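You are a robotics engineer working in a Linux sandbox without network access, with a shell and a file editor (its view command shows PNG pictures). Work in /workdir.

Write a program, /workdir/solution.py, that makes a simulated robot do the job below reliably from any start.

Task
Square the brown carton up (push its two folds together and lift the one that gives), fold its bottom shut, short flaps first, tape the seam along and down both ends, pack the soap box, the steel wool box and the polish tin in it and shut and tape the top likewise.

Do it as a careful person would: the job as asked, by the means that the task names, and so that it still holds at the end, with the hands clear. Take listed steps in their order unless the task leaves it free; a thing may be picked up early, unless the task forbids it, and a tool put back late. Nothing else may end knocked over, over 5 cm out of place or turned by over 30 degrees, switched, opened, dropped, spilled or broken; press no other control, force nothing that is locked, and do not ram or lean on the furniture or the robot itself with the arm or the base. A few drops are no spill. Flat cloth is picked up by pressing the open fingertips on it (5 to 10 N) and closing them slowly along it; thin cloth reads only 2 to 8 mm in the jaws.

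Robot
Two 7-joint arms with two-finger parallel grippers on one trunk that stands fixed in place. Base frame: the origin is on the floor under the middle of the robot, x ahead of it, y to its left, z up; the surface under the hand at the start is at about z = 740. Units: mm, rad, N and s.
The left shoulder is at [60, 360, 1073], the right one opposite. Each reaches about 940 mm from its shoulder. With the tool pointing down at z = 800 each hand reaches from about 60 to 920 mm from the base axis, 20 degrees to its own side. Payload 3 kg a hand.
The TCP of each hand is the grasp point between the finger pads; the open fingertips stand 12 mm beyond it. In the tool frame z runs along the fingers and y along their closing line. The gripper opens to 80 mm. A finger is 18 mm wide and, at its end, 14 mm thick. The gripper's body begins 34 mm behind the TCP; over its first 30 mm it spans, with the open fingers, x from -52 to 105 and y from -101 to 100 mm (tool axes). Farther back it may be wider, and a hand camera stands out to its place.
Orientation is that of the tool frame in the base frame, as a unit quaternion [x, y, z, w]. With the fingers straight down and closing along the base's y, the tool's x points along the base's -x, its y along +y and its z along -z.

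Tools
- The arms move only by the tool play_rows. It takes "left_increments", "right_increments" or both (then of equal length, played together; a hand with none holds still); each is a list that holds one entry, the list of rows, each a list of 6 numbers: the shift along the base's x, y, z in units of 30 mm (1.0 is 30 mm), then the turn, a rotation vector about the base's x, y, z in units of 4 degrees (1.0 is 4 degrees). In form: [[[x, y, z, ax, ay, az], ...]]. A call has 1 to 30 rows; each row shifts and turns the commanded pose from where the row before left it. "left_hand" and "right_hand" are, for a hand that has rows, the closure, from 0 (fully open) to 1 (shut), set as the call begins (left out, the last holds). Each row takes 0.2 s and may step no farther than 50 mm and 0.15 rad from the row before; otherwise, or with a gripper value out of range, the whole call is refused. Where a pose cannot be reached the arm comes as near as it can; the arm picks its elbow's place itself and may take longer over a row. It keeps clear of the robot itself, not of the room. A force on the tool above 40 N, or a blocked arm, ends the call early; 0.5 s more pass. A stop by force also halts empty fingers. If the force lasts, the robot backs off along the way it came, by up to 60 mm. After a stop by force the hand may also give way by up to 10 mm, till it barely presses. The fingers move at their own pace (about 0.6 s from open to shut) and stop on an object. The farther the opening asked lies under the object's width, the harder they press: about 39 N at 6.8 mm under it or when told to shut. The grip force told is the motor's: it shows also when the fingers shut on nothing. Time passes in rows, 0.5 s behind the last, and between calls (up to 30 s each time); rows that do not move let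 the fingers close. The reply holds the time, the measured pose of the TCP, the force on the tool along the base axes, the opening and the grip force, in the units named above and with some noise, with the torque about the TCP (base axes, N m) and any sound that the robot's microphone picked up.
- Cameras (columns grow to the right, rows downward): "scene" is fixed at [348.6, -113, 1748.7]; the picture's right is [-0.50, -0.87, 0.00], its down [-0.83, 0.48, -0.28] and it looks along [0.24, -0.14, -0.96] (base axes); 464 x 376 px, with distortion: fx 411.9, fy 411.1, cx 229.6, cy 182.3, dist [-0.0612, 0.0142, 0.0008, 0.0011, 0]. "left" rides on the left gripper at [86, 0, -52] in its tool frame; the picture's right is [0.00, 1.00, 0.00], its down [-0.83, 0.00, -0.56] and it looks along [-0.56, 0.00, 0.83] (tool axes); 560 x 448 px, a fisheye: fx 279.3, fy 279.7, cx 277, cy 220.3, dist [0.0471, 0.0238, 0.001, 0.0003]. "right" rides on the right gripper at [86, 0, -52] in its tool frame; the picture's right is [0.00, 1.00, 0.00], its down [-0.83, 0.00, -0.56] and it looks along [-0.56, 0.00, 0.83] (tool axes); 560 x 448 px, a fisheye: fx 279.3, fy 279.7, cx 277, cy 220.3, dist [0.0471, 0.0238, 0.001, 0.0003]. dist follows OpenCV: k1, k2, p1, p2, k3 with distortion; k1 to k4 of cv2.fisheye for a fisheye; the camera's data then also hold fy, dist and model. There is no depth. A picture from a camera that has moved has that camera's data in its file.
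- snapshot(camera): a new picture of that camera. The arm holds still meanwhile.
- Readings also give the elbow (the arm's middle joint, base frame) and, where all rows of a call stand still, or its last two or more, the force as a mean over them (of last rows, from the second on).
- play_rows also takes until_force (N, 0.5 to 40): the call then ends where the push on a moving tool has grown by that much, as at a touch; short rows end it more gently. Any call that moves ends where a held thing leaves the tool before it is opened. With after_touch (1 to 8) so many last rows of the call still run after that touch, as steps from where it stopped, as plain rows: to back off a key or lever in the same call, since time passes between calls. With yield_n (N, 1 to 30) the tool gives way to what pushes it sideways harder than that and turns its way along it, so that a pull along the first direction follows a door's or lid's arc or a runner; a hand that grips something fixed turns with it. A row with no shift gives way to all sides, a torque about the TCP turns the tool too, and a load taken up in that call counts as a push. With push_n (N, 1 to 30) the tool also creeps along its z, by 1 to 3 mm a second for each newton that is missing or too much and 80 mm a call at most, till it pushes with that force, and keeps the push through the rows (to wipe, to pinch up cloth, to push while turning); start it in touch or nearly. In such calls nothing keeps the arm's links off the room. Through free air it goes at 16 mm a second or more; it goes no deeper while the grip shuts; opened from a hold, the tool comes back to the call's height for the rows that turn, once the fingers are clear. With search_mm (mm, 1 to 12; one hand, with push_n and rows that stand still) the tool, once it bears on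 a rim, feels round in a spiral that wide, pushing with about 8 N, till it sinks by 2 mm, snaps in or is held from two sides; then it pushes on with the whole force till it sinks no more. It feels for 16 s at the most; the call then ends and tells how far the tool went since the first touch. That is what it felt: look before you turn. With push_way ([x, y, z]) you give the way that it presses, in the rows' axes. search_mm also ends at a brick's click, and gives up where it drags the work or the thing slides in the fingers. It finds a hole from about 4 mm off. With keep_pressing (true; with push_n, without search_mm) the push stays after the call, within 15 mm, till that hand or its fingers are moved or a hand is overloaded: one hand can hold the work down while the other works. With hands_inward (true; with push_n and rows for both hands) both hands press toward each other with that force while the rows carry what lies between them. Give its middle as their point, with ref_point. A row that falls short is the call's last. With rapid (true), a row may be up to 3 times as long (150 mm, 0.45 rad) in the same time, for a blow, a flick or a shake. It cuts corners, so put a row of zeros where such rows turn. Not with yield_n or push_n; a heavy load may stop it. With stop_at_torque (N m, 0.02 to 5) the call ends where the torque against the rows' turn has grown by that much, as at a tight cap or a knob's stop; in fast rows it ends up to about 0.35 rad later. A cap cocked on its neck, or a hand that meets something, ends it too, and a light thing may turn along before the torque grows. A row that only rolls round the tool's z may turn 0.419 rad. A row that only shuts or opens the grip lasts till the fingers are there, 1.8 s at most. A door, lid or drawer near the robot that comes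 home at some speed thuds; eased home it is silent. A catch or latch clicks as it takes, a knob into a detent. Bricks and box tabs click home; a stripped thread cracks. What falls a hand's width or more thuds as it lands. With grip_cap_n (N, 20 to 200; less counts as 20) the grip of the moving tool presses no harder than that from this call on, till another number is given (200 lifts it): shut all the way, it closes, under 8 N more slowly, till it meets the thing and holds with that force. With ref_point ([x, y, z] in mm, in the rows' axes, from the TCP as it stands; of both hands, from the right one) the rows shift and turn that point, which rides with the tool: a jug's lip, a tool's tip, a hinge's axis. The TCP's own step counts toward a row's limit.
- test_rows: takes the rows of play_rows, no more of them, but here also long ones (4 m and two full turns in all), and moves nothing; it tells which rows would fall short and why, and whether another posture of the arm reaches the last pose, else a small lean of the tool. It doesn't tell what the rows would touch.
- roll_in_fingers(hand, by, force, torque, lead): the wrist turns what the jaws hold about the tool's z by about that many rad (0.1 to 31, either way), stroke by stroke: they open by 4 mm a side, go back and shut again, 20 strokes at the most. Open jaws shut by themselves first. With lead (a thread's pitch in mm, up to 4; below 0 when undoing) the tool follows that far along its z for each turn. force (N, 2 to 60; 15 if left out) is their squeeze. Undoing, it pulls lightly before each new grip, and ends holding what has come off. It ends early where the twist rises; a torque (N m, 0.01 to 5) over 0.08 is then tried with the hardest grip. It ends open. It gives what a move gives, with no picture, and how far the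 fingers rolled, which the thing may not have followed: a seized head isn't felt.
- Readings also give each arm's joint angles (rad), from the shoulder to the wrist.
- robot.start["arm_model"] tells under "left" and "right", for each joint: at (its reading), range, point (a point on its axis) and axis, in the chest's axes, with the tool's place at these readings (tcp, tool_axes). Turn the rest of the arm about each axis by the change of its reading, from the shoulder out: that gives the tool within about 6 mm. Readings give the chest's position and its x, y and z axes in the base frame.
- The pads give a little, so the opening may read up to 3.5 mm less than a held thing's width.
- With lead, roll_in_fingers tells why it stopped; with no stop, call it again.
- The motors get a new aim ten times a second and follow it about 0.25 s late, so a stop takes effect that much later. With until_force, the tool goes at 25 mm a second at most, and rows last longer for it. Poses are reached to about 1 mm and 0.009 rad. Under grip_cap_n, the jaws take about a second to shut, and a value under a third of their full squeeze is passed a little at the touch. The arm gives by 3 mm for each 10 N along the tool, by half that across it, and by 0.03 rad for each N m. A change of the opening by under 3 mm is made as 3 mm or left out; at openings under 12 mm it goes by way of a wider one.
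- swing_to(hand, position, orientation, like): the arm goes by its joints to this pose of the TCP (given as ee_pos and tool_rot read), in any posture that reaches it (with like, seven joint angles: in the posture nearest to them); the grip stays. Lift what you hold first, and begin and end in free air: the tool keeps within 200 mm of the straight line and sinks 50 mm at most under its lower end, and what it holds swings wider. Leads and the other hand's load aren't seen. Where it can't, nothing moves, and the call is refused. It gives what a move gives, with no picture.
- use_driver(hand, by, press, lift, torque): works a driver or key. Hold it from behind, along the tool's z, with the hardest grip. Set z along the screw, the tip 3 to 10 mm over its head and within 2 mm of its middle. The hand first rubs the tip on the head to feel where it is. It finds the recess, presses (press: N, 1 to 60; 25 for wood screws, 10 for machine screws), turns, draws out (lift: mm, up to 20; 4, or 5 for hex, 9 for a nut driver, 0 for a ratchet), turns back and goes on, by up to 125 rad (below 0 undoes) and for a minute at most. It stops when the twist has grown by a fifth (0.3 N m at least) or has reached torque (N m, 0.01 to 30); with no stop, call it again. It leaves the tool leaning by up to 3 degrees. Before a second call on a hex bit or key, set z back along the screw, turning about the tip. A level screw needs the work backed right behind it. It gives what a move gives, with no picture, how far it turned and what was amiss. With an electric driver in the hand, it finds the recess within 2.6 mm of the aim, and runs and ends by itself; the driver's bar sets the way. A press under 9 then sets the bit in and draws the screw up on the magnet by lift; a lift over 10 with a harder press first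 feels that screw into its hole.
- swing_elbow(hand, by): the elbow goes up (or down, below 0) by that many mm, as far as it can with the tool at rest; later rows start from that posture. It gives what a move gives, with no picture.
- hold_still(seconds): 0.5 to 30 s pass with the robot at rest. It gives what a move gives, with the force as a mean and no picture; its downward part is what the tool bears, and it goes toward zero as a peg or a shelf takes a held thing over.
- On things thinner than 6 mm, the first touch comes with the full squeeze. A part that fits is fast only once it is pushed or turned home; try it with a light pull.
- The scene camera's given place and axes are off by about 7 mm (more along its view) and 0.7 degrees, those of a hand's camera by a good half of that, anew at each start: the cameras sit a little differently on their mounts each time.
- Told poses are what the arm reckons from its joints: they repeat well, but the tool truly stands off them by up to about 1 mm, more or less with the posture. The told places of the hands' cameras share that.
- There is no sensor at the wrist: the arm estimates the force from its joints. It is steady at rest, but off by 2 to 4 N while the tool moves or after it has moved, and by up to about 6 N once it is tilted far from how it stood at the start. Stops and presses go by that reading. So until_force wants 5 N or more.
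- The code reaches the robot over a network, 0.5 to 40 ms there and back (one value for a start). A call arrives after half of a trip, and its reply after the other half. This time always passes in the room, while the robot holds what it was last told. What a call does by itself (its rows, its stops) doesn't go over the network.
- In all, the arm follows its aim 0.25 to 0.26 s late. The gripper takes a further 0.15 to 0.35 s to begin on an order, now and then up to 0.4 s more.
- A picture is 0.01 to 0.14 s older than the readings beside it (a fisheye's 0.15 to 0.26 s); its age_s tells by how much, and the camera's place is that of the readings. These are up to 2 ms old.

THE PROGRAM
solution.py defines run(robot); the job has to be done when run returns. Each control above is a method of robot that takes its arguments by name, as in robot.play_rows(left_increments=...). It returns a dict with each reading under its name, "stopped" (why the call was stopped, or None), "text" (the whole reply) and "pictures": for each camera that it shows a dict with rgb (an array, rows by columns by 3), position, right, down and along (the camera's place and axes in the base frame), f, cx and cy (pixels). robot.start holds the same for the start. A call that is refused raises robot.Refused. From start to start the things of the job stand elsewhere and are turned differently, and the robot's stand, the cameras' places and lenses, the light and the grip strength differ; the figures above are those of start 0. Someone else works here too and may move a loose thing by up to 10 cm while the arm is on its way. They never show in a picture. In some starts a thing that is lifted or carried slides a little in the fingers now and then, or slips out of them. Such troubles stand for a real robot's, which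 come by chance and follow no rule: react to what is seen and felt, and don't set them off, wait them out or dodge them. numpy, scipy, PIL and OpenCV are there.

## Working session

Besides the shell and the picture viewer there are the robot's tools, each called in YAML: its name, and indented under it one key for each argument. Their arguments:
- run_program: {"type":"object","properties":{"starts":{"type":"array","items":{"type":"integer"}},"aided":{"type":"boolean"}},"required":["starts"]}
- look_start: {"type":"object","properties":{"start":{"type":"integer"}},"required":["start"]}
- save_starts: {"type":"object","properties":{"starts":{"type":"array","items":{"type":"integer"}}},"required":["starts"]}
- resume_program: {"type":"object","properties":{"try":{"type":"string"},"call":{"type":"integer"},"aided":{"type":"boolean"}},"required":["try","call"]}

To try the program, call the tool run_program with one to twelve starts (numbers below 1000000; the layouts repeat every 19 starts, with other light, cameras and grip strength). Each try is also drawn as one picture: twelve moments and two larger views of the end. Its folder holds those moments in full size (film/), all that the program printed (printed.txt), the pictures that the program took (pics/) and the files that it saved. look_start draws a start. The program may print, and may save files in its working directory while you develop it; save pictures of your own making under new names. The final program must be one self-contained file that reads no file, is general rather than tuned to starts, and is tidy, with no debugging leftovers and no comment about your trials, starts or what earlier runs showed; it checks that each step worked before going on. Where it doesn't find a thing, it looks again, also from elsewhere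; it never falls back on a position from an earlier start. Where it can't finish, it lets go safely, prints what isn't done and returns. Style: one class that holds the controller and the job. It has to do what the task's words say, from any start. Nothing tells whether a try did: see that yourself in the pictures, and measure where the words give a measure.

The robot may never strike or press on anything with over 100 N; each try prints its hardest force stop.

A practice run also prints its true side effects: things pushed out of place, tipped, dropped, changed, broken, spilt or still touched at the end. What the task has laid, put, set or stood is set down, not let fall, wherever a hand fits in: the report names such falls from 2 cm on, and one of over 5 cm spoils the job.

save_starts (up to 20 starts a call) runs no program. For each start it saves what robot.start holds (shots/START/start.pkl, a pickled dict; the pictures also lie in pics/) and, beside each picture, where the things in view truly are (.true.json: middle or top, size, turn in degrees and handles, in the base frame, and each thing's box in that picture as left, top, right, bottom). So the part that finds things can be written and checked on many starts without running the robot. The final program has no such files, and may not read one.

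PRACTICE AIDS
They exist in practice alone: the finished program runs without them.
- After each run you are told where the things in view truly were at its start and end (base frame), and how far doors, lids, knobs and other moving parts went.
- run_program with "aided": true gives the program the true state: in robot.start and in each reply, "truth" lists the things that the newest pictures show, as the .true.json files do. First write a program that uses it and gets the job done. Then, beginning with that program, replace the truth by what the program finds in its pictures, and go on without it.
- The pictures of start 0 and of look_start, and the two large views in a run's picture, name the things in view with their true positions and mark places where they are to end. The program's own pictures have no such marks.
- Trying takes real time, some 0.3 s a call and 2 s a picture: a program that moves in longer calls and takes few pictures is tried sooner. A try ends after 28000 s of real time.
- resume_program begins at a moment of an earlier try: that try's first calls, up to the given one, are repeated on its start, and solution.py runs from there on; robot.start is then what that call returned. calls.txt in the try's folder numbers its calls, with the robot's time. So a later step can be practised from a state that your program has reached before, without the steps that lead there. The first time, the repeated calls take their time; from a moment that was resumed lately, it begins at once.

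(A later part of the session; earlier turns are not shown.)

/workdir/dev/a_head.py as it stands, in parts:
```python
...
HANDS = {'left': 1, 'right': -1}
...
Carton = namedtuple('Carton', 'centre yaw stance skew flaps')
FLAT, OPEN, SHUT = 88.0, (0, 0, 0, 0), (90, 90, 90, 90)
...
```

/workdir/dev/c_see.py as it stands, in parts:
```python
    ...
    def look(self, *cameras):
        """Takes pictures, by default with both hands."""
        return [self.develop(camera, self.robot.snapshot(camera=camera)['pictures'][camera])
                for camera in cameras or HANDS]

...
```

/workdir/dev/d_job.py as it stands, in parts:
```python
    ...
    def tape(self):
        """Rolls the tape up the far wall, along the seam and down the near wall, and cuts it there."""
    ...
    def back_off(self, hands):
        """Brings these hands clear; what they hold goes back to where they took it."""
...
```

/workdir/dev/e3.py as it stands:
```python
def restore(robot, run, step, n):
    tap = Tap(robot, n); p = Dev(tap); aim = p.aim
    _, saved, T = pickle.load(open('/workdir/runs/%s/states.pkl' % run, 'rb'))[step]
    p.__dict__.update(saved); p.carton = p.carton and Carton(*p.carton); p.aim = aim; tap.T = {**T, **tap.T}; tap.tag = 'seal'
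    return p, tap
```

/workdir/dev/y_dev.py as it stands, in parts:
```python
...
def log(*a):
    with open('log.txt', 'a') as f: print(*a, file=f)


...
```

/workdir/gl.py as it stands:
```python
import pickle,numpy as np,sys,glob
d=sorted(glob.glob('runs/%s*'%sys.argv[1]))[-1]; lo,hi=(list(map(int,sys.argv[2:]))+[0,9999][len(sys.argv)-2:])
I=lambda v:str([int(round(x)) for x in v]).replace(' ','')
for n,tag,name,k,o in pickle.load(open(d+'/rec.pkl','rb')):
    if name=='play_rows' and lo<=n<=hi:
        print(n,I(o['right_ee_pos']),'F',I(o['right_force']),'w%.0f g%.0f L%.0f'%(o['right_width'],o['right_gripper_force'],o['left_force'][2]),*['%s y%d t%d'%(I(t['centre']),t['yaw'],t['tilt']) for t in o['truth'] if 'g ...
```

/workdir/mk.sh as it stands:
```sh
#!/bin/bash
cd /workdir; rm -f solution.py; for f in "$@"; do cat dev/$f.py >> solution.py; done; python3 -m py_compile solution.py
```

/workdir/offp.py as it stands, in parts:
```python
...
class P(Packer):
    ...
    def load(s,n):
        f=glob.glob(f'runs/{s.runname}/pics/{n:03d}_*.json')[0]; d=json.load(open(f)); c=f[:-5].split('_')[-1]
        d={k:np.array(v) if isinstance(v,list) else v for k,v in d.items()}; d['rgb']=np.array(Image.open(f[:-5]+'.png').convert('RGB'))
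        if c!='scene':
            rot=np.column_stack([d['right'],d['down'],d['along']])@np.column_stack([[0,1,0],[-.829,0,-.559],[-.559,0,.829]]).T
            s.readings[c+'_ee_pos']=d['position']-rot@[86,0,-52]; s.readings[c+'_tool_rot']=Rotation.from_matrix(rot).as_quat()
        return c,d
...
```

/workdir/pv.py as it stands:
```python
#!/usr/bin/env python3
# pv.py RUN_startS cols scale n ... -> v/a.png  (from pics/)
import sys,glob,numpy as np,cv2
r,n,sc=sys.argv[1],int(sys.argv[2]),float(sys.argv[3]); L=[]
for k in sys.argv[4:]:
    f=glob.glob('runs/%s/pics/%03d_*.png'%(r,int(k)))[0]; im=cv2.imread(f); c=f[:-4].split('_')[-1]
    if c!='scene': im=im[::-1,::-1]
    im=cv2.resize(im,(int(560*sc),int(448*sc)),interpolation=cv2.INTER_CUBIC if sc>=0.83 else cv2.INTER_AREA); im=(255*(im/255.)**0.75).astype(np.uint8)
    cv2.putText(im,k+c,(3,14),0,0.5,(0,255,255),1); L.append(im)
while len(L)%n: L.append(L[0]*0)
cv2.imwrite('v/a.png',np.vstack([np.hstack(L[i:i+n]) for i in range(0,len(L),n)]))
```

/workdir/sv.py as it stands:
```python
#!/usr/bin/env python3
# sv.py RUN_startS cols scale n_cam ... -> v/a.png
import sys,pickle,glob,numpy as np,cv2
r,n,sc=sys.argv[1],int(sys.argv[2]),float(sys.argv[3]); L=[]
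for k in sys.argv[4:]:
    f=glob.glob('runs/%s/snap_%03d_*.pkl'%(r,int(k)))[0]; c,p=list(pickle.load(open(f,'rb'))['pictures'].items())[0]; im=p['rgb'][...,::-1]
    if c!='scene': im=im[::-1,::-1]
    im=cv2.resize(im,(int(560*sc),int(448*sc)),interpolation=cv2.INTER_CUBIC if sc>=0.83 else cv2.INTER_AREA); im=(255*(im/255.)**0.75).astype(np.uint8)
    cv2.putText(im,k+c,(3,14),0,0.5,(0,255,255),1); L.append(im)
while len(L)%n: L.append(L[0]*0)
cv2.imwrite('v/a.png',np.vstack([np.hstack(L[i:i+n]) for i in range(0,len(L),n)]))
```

```bash
cd /workdir && cat > dev/e4.py <<'E'


def run(robot):
    p, tap = restore(robot, '065_start65', 7, 340); log(robot.start['text'])
    try:
        p.back_off(['right']); p.look()
    except Exception as e: log('FAILED', traceback.format_exc()[-300:])
    pickle.dump(tap.rec, open('rec.pkl', 'wb'))
E
./mk.sh $(cat parts) y_dev e3 e4
```

```text
(no output)
```

resume_program:
  try: "064_start65"
  call: 340
  aided: true

```text
start 65: the program ran to its end; ended at 691 s after 9 calls; force stops 0; side effects: none; picture: runs/066_start65/film.png
truly, at the start (base frame, mm): brown carton middle [634.0, -38.0, 742.0], turned -107.0 degrees; soap box middle [743.0, 172.0, 757.0], turned 71.0 degrees; brown carton inside top [592.0, -24.0, 818.0], turned -107.0 degrees; steel wool box middle [650.0, 286.0, 760.0], turned 14.0 degrees; polish tin middle [490.0, 176.0, 756.0], turned 151.0 degrees; brown carton back bottom flap middle [505.0, -154.0, 751.0], turned to 0.0 degrees (shut 90.0, open 0.0); brown carton back wall middle [589.0, -181.0, 751.0], turned to 178.0 degrees (shut 90.0, open 0.0); brown carton right bottom flap middle [498.0, -189.0, 744.0], turned to -0.0 degrees (shut 90.0, open 0.0); brown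 carton back top flap middle [674.0, -207.0, 751.0], turned to 0.0 degrees (shut 90.0, open 0.0); brown carton left bottom flap middle [564.0, 21.0, 748.0], turned to 0.0 degrees (shut 90.0, open 0.0); brown carton front bottom flap middle [550.0, -11.0, 742.0], turned to 0.0 degrees (shut 90.0, open 0.0); brown carton left wall middle [645.0, -4.0, 748.0], turned to 2.0 degrees (shut 90.0, open 0.0); brown carton front top flap middle [719.0, -64.0, 742.0], turned to 0.0 degrees (shut 90.0, open 0.0); brown carton left top flap middle [726.0, -29.0, 748.0], turned to 0.0 degrees (shut 90.0, open 0.0); red tape gun middle [674.0, -386.0, 769.0], turned 10.0 degrees
truly, at the end (base frame, mm): brown carton middle [423.0, 56.0, 866.0], turned -150.0 degrees; soap box middle [630.0, 426.0, 757.0], turned -180.0 degrees; brown carton inside top [461.0, -10.0, 911.0], turned -150.0 degrees; steel wool box middle [507.0, 546.0, 760.0], turned 1.0 degrees; polish tin middle [500.0, 426.0, 756.0], turned -169.0 degrees; brown carton front bottom flap middle [442.0, 23.0, 917.0], turned to 90.3 degrees (shut 90.0, open 0.0); brown carton left bottom flap middle [524.0, 27.0, 913.0], turned to 90.0 degrees (shut 90.0, open 0.0); brown carton right bottom flap middle [397.0, -48.0, 913.0], turned to 90.0 degrees (shut 90.0, open 0.0); brown carton back bottom flap middle [479.0, -44.0, 917.0], turned to 90.2 degrees (shut 90.0, open 0.0); brown carton left wall middle [557.0, 46.0, 866.0], turned to 89.1 degrees (shut 90.0, open 0.0); brown carton right wall middle [364.0, -67.0, 866.0], turned to 89.1 degrees (shut 90.0, open 0.0); brown carton front top flap middle [423.0, 56.0, 778.0], turned to 0.7 degrees (shut 90.0, open 0.0); brown carton back wall middle [498.0, -77.0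, 866.0], turned to 90.9 degrees (shut 90.0, open 0.0); brown carton left top flap middle [557.0, 46.0, 782.0], turned to 0.0 degrees (shut 90.0, open 0.0); brown carton right top flap middle [364.0, -67.0, 782.0], turned to -0.0 degrees (shut 90.0, open 0.0); brown carton back top flap middle [498.0, -77.0, 778.0], turned to 0.9 degrees (shut 90.0, open 0.0)
truly, parts that move: brown carton back bottom flap turns from 90 (shut) to 0 (open) degrees: 0 at the start, 0 to 90.3 on the way, 90.2 at the end; brown carton back wall turns from 90 (shut) to 0 (open) degrees: 178 at the start, 45 to 178 on the way, 90.9 at the end; brown carton right bottom flap turns from 90 (shut) to 0 (open) degrees: -0 at the start, -0 to 145.7 on the way, 90 at the end; brown carton back top flap turns from 90 (shut) to 0 (open) degrees: 0 at the start, -0.2 to 2.1 on the way, 0.9 at the end; brown carton left bottom flap turns from 90 (shut) to 0 (open) degrees: 0 at the start, 0 to 142.7 on the way, 90 at the end; brown carton front bottom flap turns from 90 (shut) to 0 (open) degrees: 0 at the start, -1.9 to 90.3 on the way, 90.3 at the end; brown carton left wall turns from 90 (shut) to 0 (open) degrees: 2 at the start, 2 to 135 on the way, 89.1 at the end; brown carton front top flap turns from 90 (shut) to 0 (open) degrees: 0 at the start, -0.5 to 1.5 on the way, 0.7 at the end
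```

```bash
cd /workdir && cut -c1-330 runs/066_start65/log.txt; ls runs/066_start65/snap*; ./sv.py 066_start65 3 0.8 341 348 349
```

```text
t: 678.3
left_ee_pos: [397.8, 132.7, 1056.3]
left_tool_rot: [0.515, 0.771, -0.208, 0.311]
left_force: [2.4, -1.0, 1.3]
left_moment: [-0.01, 0.06, -0.44]
left_width: 80.1
left_gripper_force: 0.0
left_joint angles: [-1.702, 1.108, 1.936, 2.864, -1.075, 0.456, -0.028]
left_elbow: [101.1, 637.0, 1240.0]
right_ee_pos: [523.8, -147.3, 1145.6]
right_tool_rot: [0.316, 0.631, 0.463, -0.537]
right_force: [-1.0, 1.2, 1.0]
right_moment: [-0.72, 0.08, -0.59]
right_width: 21.9
right_gripper_force: 19.8
right_joint angles: [-1.063, 0.319, 1.148, 2.103, 1.147, 1.662, 0.688]
right_elbow: [189.1, -437.9, 1362.2]
left joints allow a turn about the tool's z of: [3.665, -3.316]
right joints allow a turn about the tool's z of: [1.396, -5.236]
chest position: [0.1, 0.0, 1073.1]
chest axes: [[1.0, 0.0001, -0.0001], [-0.0001, 1.0, 0.0], [0.0001, 0.0, 1.0]]
hardest press of base, trunk or arm so far: 60 N
stops so far: 2
TROUBLE None
seal @342 L F[2,-1,1] w80 j4:0.17 R F[-1,2,1] w22 | [434,49,866] y-157 t90 B90,90,90,90 T1,0,0,? W89
   note: hardest press of base, trunk or arm so far: 60 N
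seal @343 L F[2,-1,1] w80 j4:0.17 R F[-1,2,6] w42 | [423,56,866] y-150 t90 B90,90,90,90 T0,0,0,? W89
   note: heard: thud
   note: hardest press of base, trunk or arm so far: 60 N
seal @344 L F[2,0,2] w80 j4:0.17 R F[0,1,3] w42 | [423,56,866] y-150 t90 B90,90,90,90 T0,0,0,? W89
   note: hardest press of base, trunk or arm so far: 60 N
seal @345 L F[2,0,2] w80 j4:0.17 R F[0,2,3] w42 | [423,56,866] y-150 t90 B90,90,90,90 T0,0,0,? W89
   note: hardest press of base, trunk or arm so far: 60 N
seal @346 L F[2,-1,1] w80 j4:0.17 R F[0,2,1] w80 | [423,56,866] y-150 t90 B90,90,90,90 T0,0,0,? W89
   note: hardest press of base, trunk or arm so far: 60 N
seal @347 L F[2,-1,2] w80 j4:0.17 R F[-2,0,2] w80 | [423,56,866] y-150 t90 B90,90,90,90 T0,0,0,? W89
   note: hardest press of base, trunk or arm so far: 60 N
runs/066_start65/snap_341_scene.pkl
runs/066_start65/snap_348_left.pkl
runs/066_start65/snap_349_right.pkl
```

View /workdir/v/a.png

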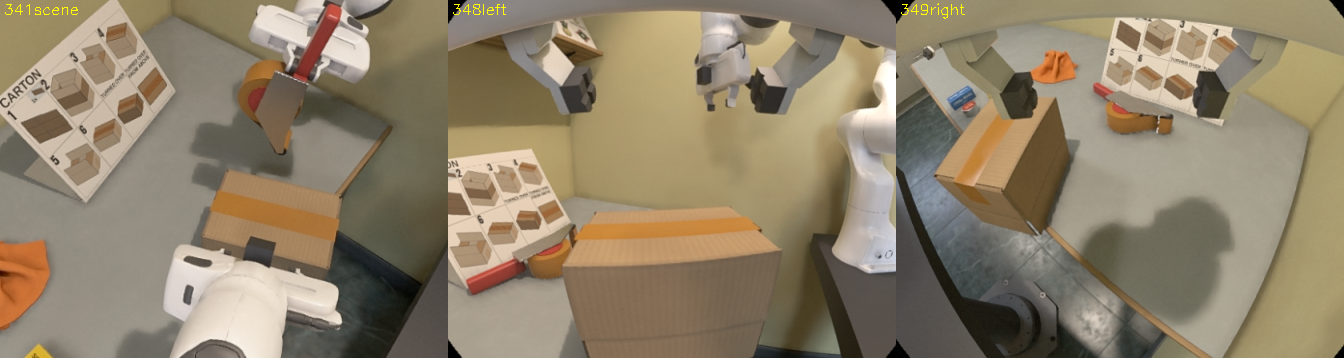

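```bash
cd /workdir && grep -l "hardest press" runs/*/log.txt | tr '\n' ' '; ./pv.py 064_start65 4 0.6 261 275 279 281 297 301 303 306 316 342 343 353
```

```text
runs/014_start11/log.txt runs/014_start12/log.txt runs/014_start17/log.txt runs/014_start18/log.txt runs/014_start7/log.txt runs/058_start48/log.txt runs/066_start65/log.txt 
```

View /workdir/v/a.png

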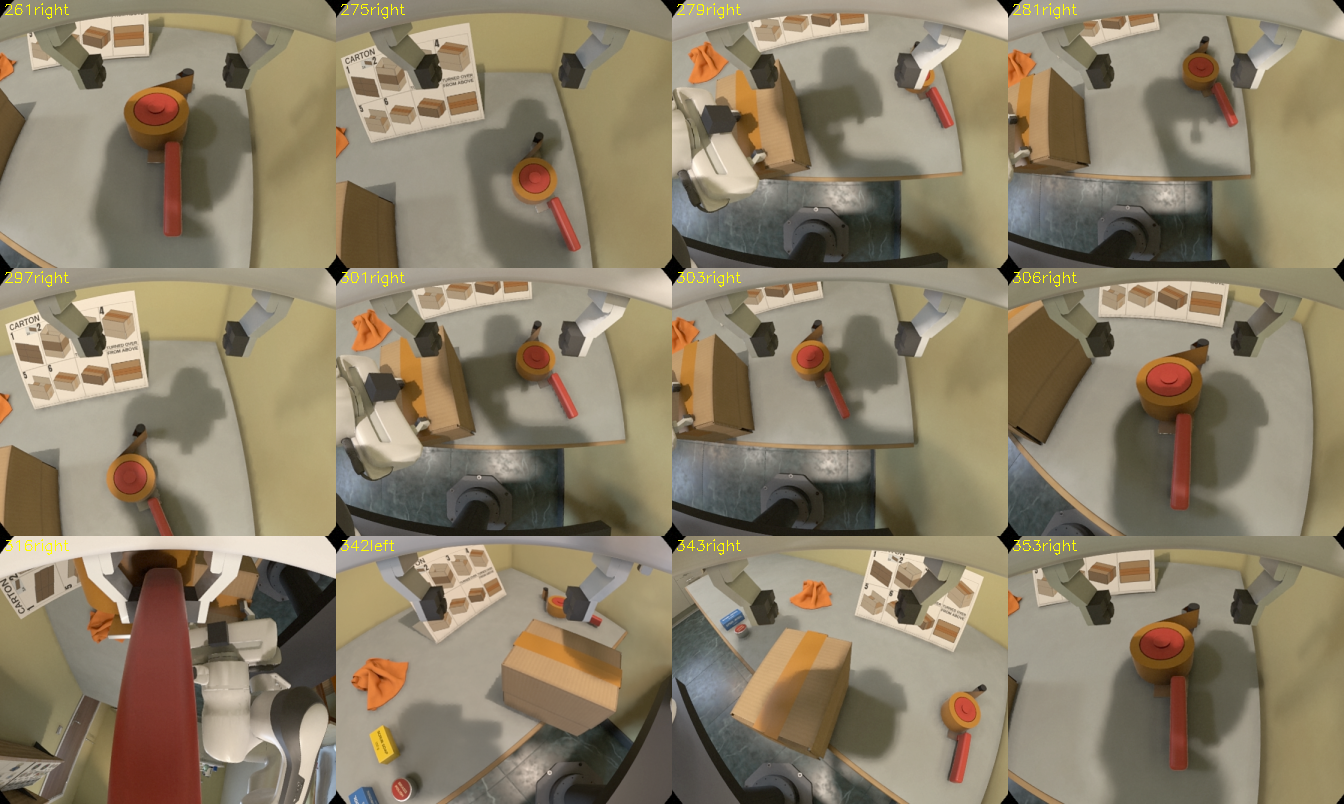

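```bash
cd /workdir && cat > dev/e4.py <<'E'


def run(robot):
    p, tap = restore(robot, '065_start65', 7, 273); log(robot.start['text'])
    p.carton = Carton(np.array([541.5, 13.6, 740]), 14.8, 'bottom up', 0, SHUT); p.held['right'] = 'tape gun', p.gun_home
    try: p.tape()
    except Trouble as e:
        p.back_off(HANDS)
    pickle.dump(tap.rec, open('rec.pkl', 'wb'))
E
./mk.sh $(cat parts) y_dev e3 e4
```

```text
(no output)
```

resume_program:
  try: "064_start65"
  call: 273
  aided: true

```text
start 65: the program ran to its end; ended at 574 s after 24 calls; force stops 0; side effects: none; picture: runs/067_start65/film.png
truly, at the start (base frame, mm): brown carton middle [634.0, -38.0, 742.0], turned -107.0 degrees; soap box middle [743.0, 172.0, 757.0], turned 71.0 degrees; brown carton inside top [592.0, -24.0, 818.0], turned -107.0 degrees; steel wool box middle [650.0, 286.0, 760.0], turned 14.0 degrees; polish tin middle [490.0, 176.0, 756.0], turned 151.0 degrees; brown carton back bottom flap middle [505.0, -154.0, 751.0], turned to 0.0 degrees (shut 90.0, open 0.0); brown carton back wall middle [589.0, -181.0, 751.0], turned to 178.0 degrees (shut 90.0, open 0.0); brown carton right bottom flap middle [498.0, -189.0, 744.0], turned to -0.0 degrees (shut 90.0, open 0.0); brown carton back top flap middle [674.0, -207.0, 751.0], turned to 0.0 degrees (shut 90.0, open 0.0); brown carton left bottom flap middle [564.0, 21.0, 748.0], turned to 0.0 degrees (shut 90.0, open 0.0); brown carton front bottom flap middle [550.0, -11.0, 742.0], turned to 0.0 degrees (shut 90.0, open 0.0); brown carton left wall middle [645.0, -4.0, 748.0], turned to 2.0 degrees (shut 90.0, open 0.0); brown carton front top flap middle [719.0, -64.0, 742.0],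 turned to 0.0 degrees (shut 90.0, open 0.0); brown carton left top flap middle [726.0, -29.0, 748.0], turned to 0.0 degrees (shut 90.0, open 0.0); red tape gun middle [674.0, -386.0, 769.0], turned 10.0 degrees
truly, at the end (base frame, mm): brown carton middle [447.0, 57.0, 866.0], turned -157.0 degrees; soap box middle [630.0, 426.0, 757.0], turned -180.0 degrees; brown carton inside top [476.0, -14.0, 911.0], turned -157.0 degrees; steel wool box middle [507.0, 546.0, 760.0], turned 1.0 degrees; polish tin middle [500.0, 426.0, 756.0], turned -169.0 degrees; brown carton back bottom flap middle [489.0, -51.0, 917.0], turned to 90.0 degrees (shut 90.0, open 0.0); brown carton right bottom flap middle [407.0, -43.0, 913.0], turned to 89.8 degrees (shut 90.0, open 0.0); brown carton front bottom flap middle [461.0, 22.0, 917.0], turned to 90.1 degrees (shut 90.0, open 0.0); brown carton back wall middle [504.0, -86.0, 866.0], turned to 90.9 degrees (shut 90.0, open 0.0); brown carton left bottom flap middle [543.0, 14.0, 913.0], turned to 89.8 degrees (shut 90.0, open 0.0); brown carton right wall middle [372.0, -58.0, 866.0], turned to 89.1 degrees (shut 90.0, open 0.0); brown carton left wall middle [578.0, 28.0, 866.0], turned to 89.1 degrees (shut 90.0, open 0.0); brown carton back top flap middle [504.0, -87.0, 778.0], turned to -1.2 degrees (shut 90.0, open 0.0); brown carton front top flap middle [447.0, 56.0, 778.0], turned to 1.2 degrees (shut 90.0, open 0.0); brown carton right top flap middle [372.0, -58.0, 782.0], turned to -0.0 degrees (shut 90.0, open 0.0); brown carton left top flap middle [578.0, 28.0, 782.0], turned to 0.0 degrees (shut 90.0, open 0.0)
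truly, parts that move: brown carton back bottom flap turns from 90 (shut) to 0 (open) degrees: 0 at the start, 0 to 90.3 on the way, 90 at the end; brown carton back wall turns from 90 (shut) to 0 (open) degrees: 178 at the start, 45 to 178 on the way, 90.9 at the end; brown carton right bottom flap turns from 90 (shut) to 0 (open) degrees: -0 at the start, -0 to 145.7 on the way, 89.8 at the end; brown carton back top flap turns from 90 (shut) to 0 (open) degrees: 0 at the start, -1.2 to 1.4 on the way, -1.2 at the end; brown carton left bottom flap turns from 90 (shut) to 0 (open) degrees: 0 at the start, 0 to 142.7 on the way, 89.8 at the end; brown carton front bottom flap turns from 90 (shut) to 0 (open) degrees: 0 at the start, -1.9 to 90.3 on the way, 90.1 at the end; brown carton left wall turns from 90 (shut) to 0 (open) degrees: 2 at the start, 2 to 135 on the way, 89.1 at the end; brown carton front top flap turns from 90 (shut) to 0 (open) degrees: 0 at the start, 0 to 2.8 on the way, 1.2 at the end
```

```bash
cd /workdir && cut -c1-130 runs/067_start65/log.txt | grep -v -E "^(chest|right j|left j|left_j|right_j|left_e.b|right_e.b)"; python3 gl.py 067_start65 273 310
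```

```text
taken
seal @274 L F[0,-3,13] w80 R F[-1,2,1] w22 | [532,81,866] y-164 t90 B89,90,89,89 T0,2,0,? W89
   note: hardest press of base, trunk or arm so far: 60 N
seal @275 L F[0,-2,13] w80 R F[0,1,0] w22 | [532,81,866] y-164 t90 B89,90,89,89 T-1,2,0,? W89
   note: hardest press of base, trunk or arm so far: 60 N
seal @276 L F[-1,-2,14] w80 R F[4,2,1] w22 | [532,81,866] y-164 t90 B89,90,89,89 T-1,2,0,? W89
   note: hardest press of base, trunk or arm so far: 60 N
seal @277 L F[-1,-2,14] w80 R F[4,2,1] w22 | [532,81,866] y-164 t90 B89,90,89,89 T-1,2,0,? W89
   note: hardest press of base, trunk or arm so far: 60 N
seal @278 L F[-1,-2,14] w80 R F[6,2,0] w23 | [532,81,866] y-164 t90 B89,90,89,89 T-1,2,0,? W89
   note: hardest press of base, trunk or arm so far: 60 N
seal @279 L F[-1,-2,14] w80 R F[8,3,1] w24 | [532,81,866] y-164 t90 B90,90,89,89 T-1,2,0,? W89
   note: hardest press of base, trunk or arm so far: 60 N
seal @280 L F[-1,-2,14] w80 R F[9,3,1] w24 | [532,81,866] y-164 t90 B90,90,89,89 T-1,2,0,? W89
   note: hardest press of base, trunk or arm so far: 60 N
seal @281 L F[-1,-2,14] w80 R F[9,4,0] w24 | [532,81,866] y-164 t90 B90,90,89,89 T-1,2,0,? W89
   note: hardest press of base, trunk or arm so far: 60 N
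seal @282 L F[-1,-2,14] w80 R F[10,3,1] w25 | [532,81,866] y-164 t90 B90,90,89,89 T-1,2,0,? W89
   note: hardest press of base, trunk or arm so far: 60 N
TROUBLE the roller did not meet the carton
seal @284 L F[-1,-2,14] w80 R F[10,3,1] w25 | [532,81,866] y-164 t90 B90,90,89,89 T-1,2,?,0 W89
   note: hardest press of base, trunk or arm so far: 60 N
seal @285 L F[-1,-2,14] w80 R F[10,3,1] w25 | [532,81,866] y-164 t90 B90,90,89,89 T-1,2,?,0 W89
   note: hardest press of base, trunk or arm so far: 60 N
seal @286 L F[2,0,1] w80 R F[2,1,-2] w22 | [447,57,866] y-157 t90 B90,90,89,89 T-1,1,0,? W89
   note: heard: rip
   note: hardest press of base, trunk or arm so far: 60 N
seal @287 L F[1,-1,0] w80 R F[2,1,-1] w22 | [447,57,866] y-157 t90 B90,90,89,89 T-1,1,0,? W89
   note: hardest press of base, trunk or arm so far: 60 N
seal @288 L F[1,-1,1] w80 R F[0,1,0] w22 | [447,57,866] y-157 t90 B90,90,89,89 T-1,1,0,? W89
   note: heard: snap
   note: hardest press of base, trunk or arm so far: 60 N
seal @289 L F[1,-1,1] w80 R F[-1,2,-2] w22 | [447,57,866] y-157 t90 B90,90,89,89 T-1,1,0,? W89
   note: hardest press of base, trunk or arm so far: 60 N
seal @290 L F[2,0,1] w80 R F[-2,1,-3] w22 | [447,57,866] y-157 t90 B90,90,89,89 T-1,1,0,? W89
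   note: hardest press of base, trunk or arm so far: 60 N
seal @291 L F[2,0,1] w80 R F[-1,0,1] w22 | [447,57,866] y-157 t90 B90,90,89,89 T-1,1,0,? W89
   note: hardest press of base, trunk or arm so far: 60 N
seal @292 L F[2,0,1] w80 R F[-1,0,1] w48 | [447,57,866] y-157 t90 B90,90,89,89 T-1,1,0,? W89
   note: hardest press of base, trunk or arm so far: 60 N
seal @293 L F[2,-1,1] w80 R F[0,2,0] w48 | [447,57,866] y-157 t90 B90,90,89,89 T-1,1,0,? W89
   note: hardest press of base, trunk or arm so far: 60 N
seal @294 L F[2,0,1] w80 R F[0,0,2] w48 | [447,57,866] y-157 t90 B90,90,89,89 T-1,1,0,? W89
   note: hardest press of base, trunk or arm so far: 60 N
seal @295 L F[0,-1,-1] w80 R F[-1,-1,2] w80 | [447,57,866] y-157 t90 B90,90,89,89 T-1,1,0,0 W89
   note: hardest press of base, trunk or arm so far: 60 N
seal @296 L F[1,-1,1] w80 R F[-1,0,2] w80 | [447,57,866] y-157 t90 B90,90,89,89 T-1,1,0,0 W89
   note: hardest press of base, trunk or arm so far: 60 N
seal @297 L F[0,-1,1] w80 R F[-1,0,1] w80 | [447,57,866] y-157 t90 B90,90,89,89 T-1,1,0,0 W89
   note: hardest press of base, trunk or arm so far: 60 N
274 [588,-124,1144] F [-1,2,1] w22 g20 L13 [613,-116,1112] y15 t90   
275 [663,45,1127] F [0,1,0] w22 g20 L13 [687,52,1095] y13 t90   
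276 [659,43,1051] F [4,2,1] w22 g20 L14 [684,50,1020] y13 t90   
277 [659,43,1051] F [4,2,1] w22 g20 L14 [684,50,1020] y13 t90   
278 [648,40,1051] F [6,2,0] w23 g20 L14 [676,48,1021] y14 t90   
279 [645,39,1051] F [8,3,1] w24 g20 L14 [673,47,1021] y14 t90   
280 [642,39,1051] F [9,3,1] w24 g20 L14 [670,46,1022] y13 t90   
281 [639,38,1052] F [9,4,0] w24 g20 L14 [668,46,1023] y13 t90   
282 [635,37,1051] F [10,3,1] w25 g20 L14 [665,45,1023] y13 t90   
284 [635,37,1052] F [10,3,1] w25 g20 L14 [665,45,1023] y13 t90   
285 [635,37,1052] F [10,3,1] w25 g20 L14 [665,45,1023] y13 t90   
286 [636,28,1076] F [2,1,-2] w22 g20 L1 [660,35,1041] y13 t90   
287 [636,28,1075] F [2,1,-1] w22 g20 L0 [661,35,1040] y14 t90   
288 [636,28,1195] F [0,1,0] w22 g20 L1 [661,35,1160] y14 t90   
289 [594,-400,897] F [-1,2,-2] w22 g20 L1 [623,-377,875] y11 t32   
290 [680,-400,897] F [-2,1,-3] w22 g20 L1 [708,-376,874] y11 t33   
291 [641,-408,770] F [-1,0,1] w22 g20 L1 [676,-382,769] y11 t0   
292 [641,-408,769] F [-1,0,1] w48 g0 L1 [676,-383,769] y11 t0   
293 [641,-408,808] F [0,2,0] w48 g0 L1 [676,-383,769] y11 t0   
294 [610,-407,938] F [0,0,2] w48 g0 L1 [676,-383,769] y11 t0   
295 [458,-129,1110] F [-1,-1,2] w80 g0 L-1   
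```

```bash
cd /workdir && cut -c1-130 runs/058_start48/log.txt | grep -n -B8 -m1 "hardest"; grep hardest runs/058_start48/log.txt | sort | uniq -c; python3 gl.py 058_start48 0 999 | head -30; cat mock.py | head -60
```

```text
19-seal @190 L F[2,0,0] w80 R F[-1,-1,-2] w20 | [489,85,866] y-165 t90 B90,90,90,90 T?,0,0,0 W89
20-   note: the right forearm leant on something, up to 18 N
21-seal @191 L F[2,0,0] w80 R F[-2,-1,-2] w20 | [489,85,866] y-165 t90 B90,90,90,90 T?,0,0,0 W89
22-   note: the right forearm leant on something, up to 25 N
23-   note: stopped in row 3 (right hand): the arm was blocked (forearm on something outside); the commanded pose is now the measured
24-seal @192 L F[2,0,0] w80 R F[-2,-1,-2] w20 | [489,85,866] y-165 t90 B90,90,90,90 T?,0,0,0 W89
25-seal @193 L F[0,0,0] w80 R F[-1,-2,0] w80 | [489,85,866] y-165 t90 B90,90,90,90 T?,0,0,0 W89
26-   note: the right forearm leant on something, up to 90 N
27:   note: hardest press of base, trunk or arm so far: 85 N
     17    note: hardest press of base, trunk or arm so far: 85 N
173 [662,-339,1110] F [-1,-1,1] w80 g0 L-2 [586,-586,769] y27 t0   
175 [662,-170,1110] F [1,-1,1] w80 g0 L-1   
177 [462,-170,1110] F [1,0,0] w80 g0 L0   
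179 [462,-339,1110] F [0,0,1] w80 g0 L-0   
182 [621,-566,880] F [-1,-1,0] w0 g23 L-1 [586,-586,769] y27 t0   
183 [622,-566,813] F [0,0,0] w0 g23 L-0 [586,-586,769] y27 t0 d): the force on the tool change  
184 [621,-566,813] F [-2,0,7] w0 g23 L-0 [586,-586,769] y27 t0   
185 [622,-329,813] F [-1,-4,7] w0 g24 L-0 [590,-355,769] y35 t0   
186 [565,-249,813] F [4,-1,7] w0 g23 L-0 [537,-278,769] y39 t0   
187 [465,-313,1082] F [-2,0,-1] w0 g23 L-0 [537,-278,769] y39 t0 d): the arm was blocked; the com  
189 [466,-313,1082] F [-1,-1,-1] w0 g23 L-0 [537,-278,769] y39 t0   
190 [466,-313,1082] F [-1,-1,-2] w20 g0 L-0 [537,-278,769] y39 t0   
191 [465,-314,1090] F [-2,-1,-2] w20 g0 L-0 [537,-278,769] y39 t0 ): the arm was blocked (forearm   
192 [465,-314,1090] F [-2,-1,-2] w20 g0 L-0 [537,-278,769] y39 t0   
193 [458,-309,1094] F [-1,-2,0] w80 g0 L-0 [537,-278,769] y39 t0 ): the arm was blocked; the comm  
194 [662,-340,1109] F [-2,-1,-1] w80 g0 L-1 [537,-278,769] y39 t0   
196 [662,-170,1109] F [1,0,-1] w80 g0 L-0   
198 [462,-171,1109] F [1,1,1] w80 g0 L0   
200 [462,-341,1109] F [1,0,0] w80 g0 L1 [537,-278,769] y39 t0   
203 [490,-313,938] F [0,-1,0] w80 g0 L1 [537,-278,769] y39 t0   
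206 [521,-313,834] F [-1,0,0] w46 g0 L2 [537,-278,769] y39 t0   
207 [521,-313,770] F [-1,-1,0] w46 g0 L1 [537,-278,769] y39 t0   
208 [521,-313,770] F [0,-1,0] w22 g34 L1 [537,-277,769] y40 t0   
210 [550,-288,899] F [1,0,-4] w22 g34 L1 [562,-255,881] y41 t30   
211 [494,-290,900] F [2,1,-3] w22 g34 L1 [519,-265,882] y16 t30   
212 [581,-550,899] F [1,-1,-3] w22 g34 L1 [607,-528,881] y11 t30   
213 [541,-558,771] F [0,-2,-4] w22 g34 L0 [573,-534,770] y11 t0   
214 [542,-558,771] F [0,-1,0] w48 g0 L0 [573,-534,769] y11 t0   
215 [542,-558,810] F [0,-1,-1] w48 g0 L0 [573,-534,769] y11 t0   
216 [512,-558,940] F [0,-1,0] w48 g0 L0 [573,-534,769] y11 t0   
"""offline kinematic mock: joint margins and capsule clearances per step"""
import numpy as np, kin, pickle, sys, inspect
from scipy.spatial.transform import Rotation as Rot
np.set_printoptions(precision=2,suppress=True,linewidth=200)
def seg(a,b,r,n): return [np.r_[a+(b-a)*t,r] for t in np.linspace(0,1,n)]
HAND=np.array([[0,y,-z,20 if abs(y)>50 else 27] for y in (-81,-54,-27,0,27,54,81) for z in (57,85)]+[[96,0,-71,18],[55,0,-88,6],[-38,0,-60,14],[-38,0,-72,14],[48,48,-136,22]],float)
GUN=np.array([[u,0,0,16] for u in range(-10,110,20)]+[[-76+27*np.cos(t),24.5+27*np.sin(t),0,32] for t in np.arange(6)*1.047],float)
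def spheres(arm,q,gun=False):
    p,R,P,A=arm.fk(q); S=[]
    if arm.h=='left': A=-A
    S+=seg(P[0],P[2],65,5)+seg(P[3]-A[3]*55,P[3]+A[3]*55,62,3)
    S+=seg(P[4]-A[4]*330,P[4]-A[4]*210,60,3)+seg(P[4]-A[4]*200-A[5]*-80,P[4]-A[5]*-80,32,5)+seg(P[4]-A[5]*10,P[4]+A[5]*70,52,3)
    S+=seg(p-R[:,2]*150,p-R[:,2]*260,48,4)
    H=np.vstack([HAND,GUN]) if gun else HAND
    return np.vstack([S,np.c_[p+H[:,:3]@R.T,H[:,3]]])
NAMES=['upper']*5+['elbow']*3+['fore']*8+['wrist']*3+['l7']*4+['bar']*14+['cam']*2+['block']*2+['bulge']+['handle']*6+['roll']*6
class Mock:
    class Refused(Exception): pass
    def __init__(s,i):
        s.start=pickle.load(open(f'/workdir/shots/{i}/start.pkl','rb')); s.arm={h:kin.Arm(h) for h in ('left','right')}
        s.q={h:np.array(s.start[h+'_joint angles']) for h in s.arm}
        s.cmd={h:(np.array(s.start[h+'_ee_pos']),Rot.from_quat(s.start[h+'_tool_rot']).as_matrix()) for h in s.arm}
        s.w={h:80 for h in s.arm}; s.t=0; s.rec={}; s.tag='start'; s.calls=0; s.trace=[]; s.obst={}
    def reply(s,text=''):
        o={'stopped':None,'text':text,'t':s.t}
        for h in s.arm:
            o.update({h+'_ee_pos':s.cmd[h][0],h+'_tool_rot':Rot.from_matrix(s.cmd[h][1]).as_quat(),h+'_force':[0,0,0],h+'_moment':[0,0,0],h+'_width':s.w[h],h+'_joint angles':s.q[h].copy()})
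        return o
    def low(s,k,v,info):
        r=s.rec.setdefault(s.tag,{'t':s.t})
        if k not in r or v<r[k][0]: r[k]=(v,info)
    def check(s):
        S={h:spheres(s.arm[h],s.q[h],h=='right' and s.w[h]==0) for h in s.arm}; L,R=S['left'],S['right']
        D=np.linalg.norm(L[:,None,:3]-R[None,:,:3],axis=2)-L[:,None,3]-R[None,:,3]; i,j=np.unravel_index(D.argmin(),D.shape)
        s.low('arms',D.min(),NAMES[i]+'/'+NAMES[j]); y=R[:,1]-R[:,3]; s.low('ymin',y.min(),NAMES[y.argmin()])
        for h in s.arm:
            m=s.arm[h].margin(s.q[h]); s.low(h[0]+'m',m.min(),'j%d'%(m.argmin()+1)); z=S[h][:,2]-S[h][:,3]-740; s.low('z',z.min(),h[0]+NAMES[z.argmin()])
        if s.obst:
            for h in s.arm:
                for nm,(c,R,half) in s.obst.items():
                    if nm=='gun' and h=='right' and 'seal' in s.tag: continue
                    d=np.linalg.norm(np.maximum(np.abs((S[h][:,:3]-c)@R)-half,0),axis=1)-S[h][:,3]; s.low('obs',d.min(),nm+'/'+h[0]+NAMES[d.argmin()])
        s.trace.append((s.tag,s.q['left'].copy(),s.q['right'].copy(),S))
    def play_rows(s,**k):
        n=max(len(k.get(h+'_increments',[[]])[0]) for h in s.arm); s.calls+=1
        for i in range(n):
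            moved=False
            for h in s.arm:
                if h+'_increments' not in k: continue
                r=np.array(k[h+'_increments'][0][i]); assert np.linalg.norm(r[:3])*30<=50 and np.radians(np.linalg.norm(r[3:])*4)<=0.15,(s.tag,r)
                if h+'_hand' in k: s.w[h]=80*(1-k[h+'_hand'])
                if np.abs(r).max()<1e-6: continue
                moved=True; s.cmd[h]=(s.cmd[h][0]+30*r[:3],Rot.from_rotvec(r[3:]*4,degrees=True).as_matrix()@s.cmd[h][1])
                q0=s.q[h]; s.q[h],e=s.arm[h].ik(q0,*s.cmd[h]); s.low(h[0]+'err',-e,''); s.low('dq',-np.abs(q0-s.q[h]).max(),h[0])
            if moved: s.check()
        s.t+=n*0.2+0.5
        return s.reply()
    def swing_elbow(s,hand,by):
        A=s.arm[hand]; q=s.q[hand]; s.calls+=1; s.t+=2
        for _ in range(60):
```

```bash
cd /workdir; grep -c -E "leant|blocked" runs/0[3-6]*/log.txt | grep -v ":0"; cat runs/0[4-6]*/log.txt | grep "note:" | sed 's/[0-9]\+/N/g' | cut -c1-110 | sort | uniq -c | sort -rn | head -30; python3 - <<'E'
import pickle,numpy as np
np.set_printoptions(precision=2,suppress=True,linewidth=200)
for n,tag,name,k,o in pickle.load(open('/workdir/runs/058_start48/rec.pkl','rb')):
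    if 172<n<204 and 'right_elbow' in o: print(n,name[:4],np.round(o['right_ee_pos']),np.round(o['right_elbow']),np.array(o['right_joint angles']))
E
sed -n 60,200p mock.py; cat kin.py
```

```text
runs/030_start9/log.txt:1
runs/031_start0/log.txt:1
runs/031_start11/log.txt:3
runs/058_start48/log.txt:10
    218    note: heard: rip
     66    note: heard: rip, rip
     46    note: heard: rip, rip, rip, rip, rip
     46    note: hardest press of base, trunk or arm so far: N N
     44    note: heard: snap
     18    note: stopped in row N (right hand): the force on the tool passed its limit at N N (the readings are from a
     17    note: stopped in row N (left hand): the held thing left the tool; the commanded pose is now the measured on
     13    note: stopped in row N (left hand): the force on the tool changed by as much as was asked; the commanded po
     12    note: stopped in row N (right hand): the held thing left the tool; the commanded pose is now the measured o
     12    note: stopped in row N (right hand): the force on the tool changed by as much as was asked; the commanded p
      6    note: the right forearm leant on something, up to N N
      5    note: right hand out of reach, approached as far as the arm can: row N (row N: joint N, N at its end (N is 
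      5    note: heard: thud
      3    note: left hand out of reach, approached as far as the arm can: row N (row N: joint N at its end (N is at t
      2    note: stopped in row N (right hand): the arm was blocked; the commanded pose is now the measured one
      2    note: stopped in row N (left hand): the force on the tool passed its limit at N N (the readings are from af
      2    note: heard: snap, rip, snap
      1    note: stopped in row N (right hand): the arm was blocked (forearm on something outside); the commanded pose
      1    note: right hand out of reach, approached as far as the arm can: row N (row N: the arm is stretched; short 
      1    note: heard: snap, rip, snap, rip, snap
      1    note: heard: snap, rip
173 play [ 662. -339. 1110.] [ 186. -329. 1373.] [ 0.64  0.17 -0.64  1.78  0.11  1.22 -0.04]
175 play [ 662. -170. 1110.] [ 198. -281. 1359.] [ 0.8   0.27 -0.56  1.66  0.15  1.26  0.21]
177 play [ 462. -170. 1110.] [ 104. -365. 1397.] [ 0.87 -0.15 -0.46  2.09  0.07  1.51  0.41]
179 play [ 462. -339. 1110.] [  68. -419. 1394.] [ 0.75 -0.31 -0.64  2.19 -0.13  1.55  0.19]
181 swin [ 462. -340. 1110.] [  63. -360. 1400.] [ 0.05 -0.25 -0.    2.19  0.01  1.54  0.04]
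182 play [ 621. -566.  880.] [ 251. -422. 1331.] [-0.35  0.41  0.1   2.08 -0.94  0.74  2.05]
183 play [ 622. -566.  813.] [ 296. -389. 1297.] [-0.04  0.56 -0.25  2.06 -0.85  0.56  2.07]
184 play [ 621. -566.  813.] [ 296. -389. 1297.] [-0.04  0.56 -0.25  2.06 -0.85  0.56  2.07]
185 play [ 622. -329.  813.] [ 267. -227. 1287.] [ 0.76  0.63 -0.6   2.08 -0.33  0.68  2.08]
186 play [ 565. -249.  813.] [ 212. -169. 1290.] [ 1.14  0.65 -0.78  2.19 -0.1   0.7   2.08]
187 play [ 465. -313. 1082.] [  83. -620. 1269.] [ 1.4  -1.05 -0.97  2.51 -1.02  1.45  0.56]
189 play [ 466. -313. 1082.] [  83. -620. 1269.] [ 1.4  -1.05 -0.98  2.51 -1.02  1.45  0.56]
190 play [ 466. -313. 1082.] [  84. -620. 1269.] [ 1.4  -1.05 -0.98  2.51 -1.02  1.45  0.56]
191 play [ 465. -314. 1090.] [  82. -619. 1271.] [ 1.39 -1.05 -0.96  2.5  -1.    1.46  0.55]
192 play [ 465. -314. 1090.] [  82. -619. 1271.] [ 1.39 -1.05 -0.96  2.5  -1.    1.46  0.55]
193 play [ 458. -309. 1094.] [  82. -621. 1269.] [ 1.4  -1.06 -0.95  2.49 -0.97  1.47  0.49]
194 play [ 662. -340. 1109.] [ 227. -539. 1290.] [ 1.98 -0.83 -1.53  1.73 -0.82  1.5   0.55]
196 play [ 662. -170. 1109.] [ 282. -462. 1290.] [ 2.37 -0.79 -1.64  1.61 -0.79  1.49  0.78]
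198 play [ 462. -171. 1109.] [ 214. -528. 1307.] [ 1.96 -0.82 -1.25  2.06 -0.49  1.65  0.95]
200 play [ 462. -341. 1109.] [ 140. -605. 1274.] [ 1.59 -0.99 -1.15  2.14 -0.63  1.83  0.74]
202 swin [ 462. -340. 1110.] [  64. -360. 1400.] [ 0.05 -0.24 -0.01  2.19  0.01  1.54  0.04]
203 play [ 490. -313.  938.] [ 103. -356. 1397.] [ 0.13 -0.12 -0.02  2.6  -0.01  0.66 -0.57]
        for _ in range(60):
            p,R,P,Ax=A.fk(q); J=np.vstack([np.cross(Ax,p-P).T/1000,0.3*Ax.T]); n=np.linalg.svd(J)[2][-1]
            best=max((A.ik(q+d*0.06*n,*s.cmd[hand]) for d in (1,-1)),key=lambda c:A.fk(c[0])[2][3][2]-1000*(c[1]>0.5 or A.margin(c[0]).min()<min(0.03,A.margin(q).min())))
            if A.fk(best[0])[2][3][2]<=P[3][2]+0.05 or best[1]>0.5: break
            q=s.q[hand]=best[0]
        d=np.random.choice([-1,1])
        for _ in range(np.random.randint(s.wobble+1)):
            p,R,P,Ax=A.fk(q); J=np.vstack([np.cross(Ax,p-P).T/1000,0.3*Ax.T]); n=np.linalg.svd(J)[2][-1]; n*=np.sign(n[0])
            q=s.q[hand]=A.ik(q+d*0.1*n,*s.cmd[hand])[0]
        s.check(); return s.reply()
    def swing_to(s,hand,position,orientation,like):
        A=s.arm[hand]; s.cmd[hand]=(np.array(position),Rot.from_quat(orientation).as_matrix()); q=np.array(like); s.calls+=1; s.t+=1.5
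        for _ in range(4): q=A.ik(q+0.7*(np.array(like)-q),*s.cmd[hand])[0]
        s.q[hand]=q; s.check(); return s.reply()
    wobble=0
    def report(s,only=False):
        for t,r in s.rec.items():
            r.setdefault('dq',(0,''))
            bad=min(r.get('lerr',[0])[0],r.get('rerr',[0])[0])<-1 or r['arms'][0]<18 or min(r['lm'][0],r['rm'][0])<0.12 or r['z'][0]<-4 or r['dq'][0]<-0.7 or r['obs'][0]<8
            if only and not bad: continue
            print('%s %-16s t%4.0f L %.2f %s R %.2f %s err %.0f/%.0f arms %4.0f %-11s ymin %4.0f %-5s z %3.0f %-6s dq %.2f%s obs %3.0f %s'%('!' if bad else ' ',t,r['t'],*r['lm'],*r['rm'],-r.get('lerr',[0])[0],-r.get('rerr',[0])[0],*r['arms'],*r['ymin'],*r['z'],-r['dq'][0],r['dq'][1],*r['obs']))
import numpy as np, pickle
from scipy.spatial.transform import Rotation as Rot
_s=pickle.load(open('/workdir/shots/0/start.pkl','rb')); AM=_s['arm_model']; CH=np.array([0,0,1073.])
def rodr(a,t):
    K=np.array([[0,-a[2],a[1]],[a[2],0,-a[0]],[-a[1],a[0],0]]); return np.eye(3)+np.sin(t)*K+(1-np.cos(t))*K@K
class Arm:
    def __init__(s,h):
        m=AM[h]; s.h=h; s.at=np.array(m['at']); s.lim=np.array(m['range']); s.pt=np.array(m['point'])+CH
        s.ax=np.array(m['axis']); s.ax/=np.linalg.norm(s.ax,axis=1)[:,None]; s.tcp=np.array(m['tcp'])+CH; s.R=Rot.from_matrix(np.array(m['tool_axes']).T).as_matrix()
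    def fk(s,q):
        R=np.eye(3); t=np.zeros(3); P=[];A=[]
        for i in range(7):
            P.append(R@s.pt[i]+t); A.append(R@s.ax[i])
            M=rodr(s.ax[i],q[i]-s.at[i]); t=t+R@(s.pt[i]-M@s.pt[i]); R=R@M
        return R@s.tcp+t,R@s.R,np.array(P),np.array(A)
    def ik(s,q,p,R,it=8,bias=0.0):
        q=q.copy()
        for _ in range(it):
            p0,R0,P,A=s.fk(q)
            e=np.r_[(p-p0)/1000,0.3*Rot.from_matrix(R@R0.T).as_rotvec()]
            if np.abs(e).max()<2e-4 and _>0: break
            J=np.vstack([np.cross(A,p0-P).T/1000,0.3*A.T])
            u=(2*q-s.lim.sum(1))/(s.lim[:,1]-s.lim[:,0])
            Jp=J.T@np.linalg.inv(J@J.T+1e-5*np.eye(6))
            dq=Jp@e+(np.eye(7)-Jp@J)@(-bias*u**5)
            q=np.clip(q+dq*min(1,0.4/(np.abs(dq).max()+1e-9)),s.lim[:,0],s.lim[:,1])
        p0,R0,P,A=s.fk(q)
        return q,np.linalg.norm(p-p0)+300*Rot.from_matrix(R@R0.T).magnitude()
    def margin(s,q): return np.minimum(q-s.lim[:,0],s.lim[:,1]-q)
```

```bash
cd /workdir && grep -l "slid in" runs/*/log.txt; python3 - <<'E'
import pickle,numpy as np
np.set_printoptions(precision=1,suppress=True,linewidth=200)
for n,tag,name,k,o in pickle.load(open('/workdir/runs/057_start50/rec.pkl','rb')):
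    if (136<n<150 or 160<n<172 or 186<n<200) and 'right_elbow' in o: print(n,name[:4],np.array(o['left_ee_pos']),np.array(o['left_force']),np.round(o['right_elbow']),(o['stopped'] or '')[30:60])
E
```

```text
runs/037_start37/log.txt
runs/055_start14/log.txt
137 play [501.5  -4.6 933.5] [-3.5 -1.5 16. ] [ 332. -359. 1253.] 
139 play [501.4  -4.4 935.2] [-1.6 -1.7  6.3] [ 335. -346. 1248.]  the held thing left the tool;
141 play [501.4  -4.4 935.2] [-2.1 -0.9  6.6] [ 335. -346. 1248.] 
142 play [501.4  -4.4 935.2] [-2.  -1.   6.8] [ 335. -346. 1248.] 
143 play [501.4  -4.5 935.2] [-1.7 -1.3  6.2] [ 323. -346. 1265.] 
144 play [501.5  -4.5 935.2] [-2.4 -0.8  6.9] [ 258. -356. 1333.] 
145 play [501.5  -4.4 935.2] [-0.6 -1.5  5.5] [   9. -441. 1385.] 
146 swin [501.5  -4.5 935.2] [-1.5 -1.   6. ] [   2. -410. 1391.] 
147 play [501.6  -4.5 935.2] [-2.4  0.1  7.3] [ 220. -335. 1356.] 
149 play [501.5  -4.4 935.2] [-1.4  0.1  6.5] [ 234. -292. 1341.] 
161 play [501.6  -4.4 935.2] [-1.7 -1.1  6.3] [ 313. -430. 1267.] 
163 play [501.5  -4.3 936.8] [-1.2 -1.3  4.2] [ 323. -411. 1260.] : the held thing left the tool
165 play [501.5  -4.3 936.8] [-1.7 -0.8  4.6] [ 323. -411. 1260.] 
166 play [501.5  -4.3 936.8] [-1.6 -0.8  4.6] [ 323. -411. 1260.] 
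167 play [501.5  -4.3 936.9] [-1.5 -0.7  4.5] [ 312. -409. 1275.] 
168 play [501.5  -4.3 937. ] [-1.8 -0.6  5.1] [ 258. -401. 1329.] 
169 play [501.5  -4.3 937.1] [-1.9 -1.1  5.8] [  -7. -365. 1393.] 
170 swin [501.5  -4.3 937.1] [-2.4 -1.   5.8] [   2. -408. 1391.] 
171 play [501.5  -4.3 937.1] [-2. -2.  5.] [ 220. -336. 1357.] 
187 play [501.6  -4.2 937. ] [-2.1 -1.7  6.3] [ 346. -402. 1226.] 
188 play [501.6  -4.2 937. ] [-2.  -1.9  6. ] [ 281. -321. 1311.] 
189 play [501.6  -4.1 937. ] [-1.7 -1.7  6.3] [ 225. -360. 1355.] 
191 play [501.6  -4.5 933.3] [-3.6 -1.2 17.1] [ 225. -360. 1355.] 
192 play [501.7  -4.9 933.3] [-3.8 -1.9 17.1] [ 298. -302. 1289.] 
193 play [501.7  -4.9 933.3] [-3.6 -1.6 17.1] [ 316. -300. 1267.] 
194 play [501.7  -4.9 933.3] [-3.7 -1.5 17.2] [ 316. -299. 1267.] 
195 play [501.7  -4.9 933.3] [-3.9 -1.6 17.4] [ 309. -302. 1277.] 
196 play [501.7  -5.  933.3] [-4.1 -1.6 17.4] [ 310. -302. 1275.] 
197 play [501.7  -5.  933.3] [-4.3 -1.8 17.8] [ 281. -310. 1308.] 
198 play [501.7  -5.  933.3] [-3.6 -1.7 17.1] [ 275. -311. 1314.] 
199 play [501.7  -5.  933.3] [-3.7 -1.6 17.1] [ 275. -311. 1314.] 
```

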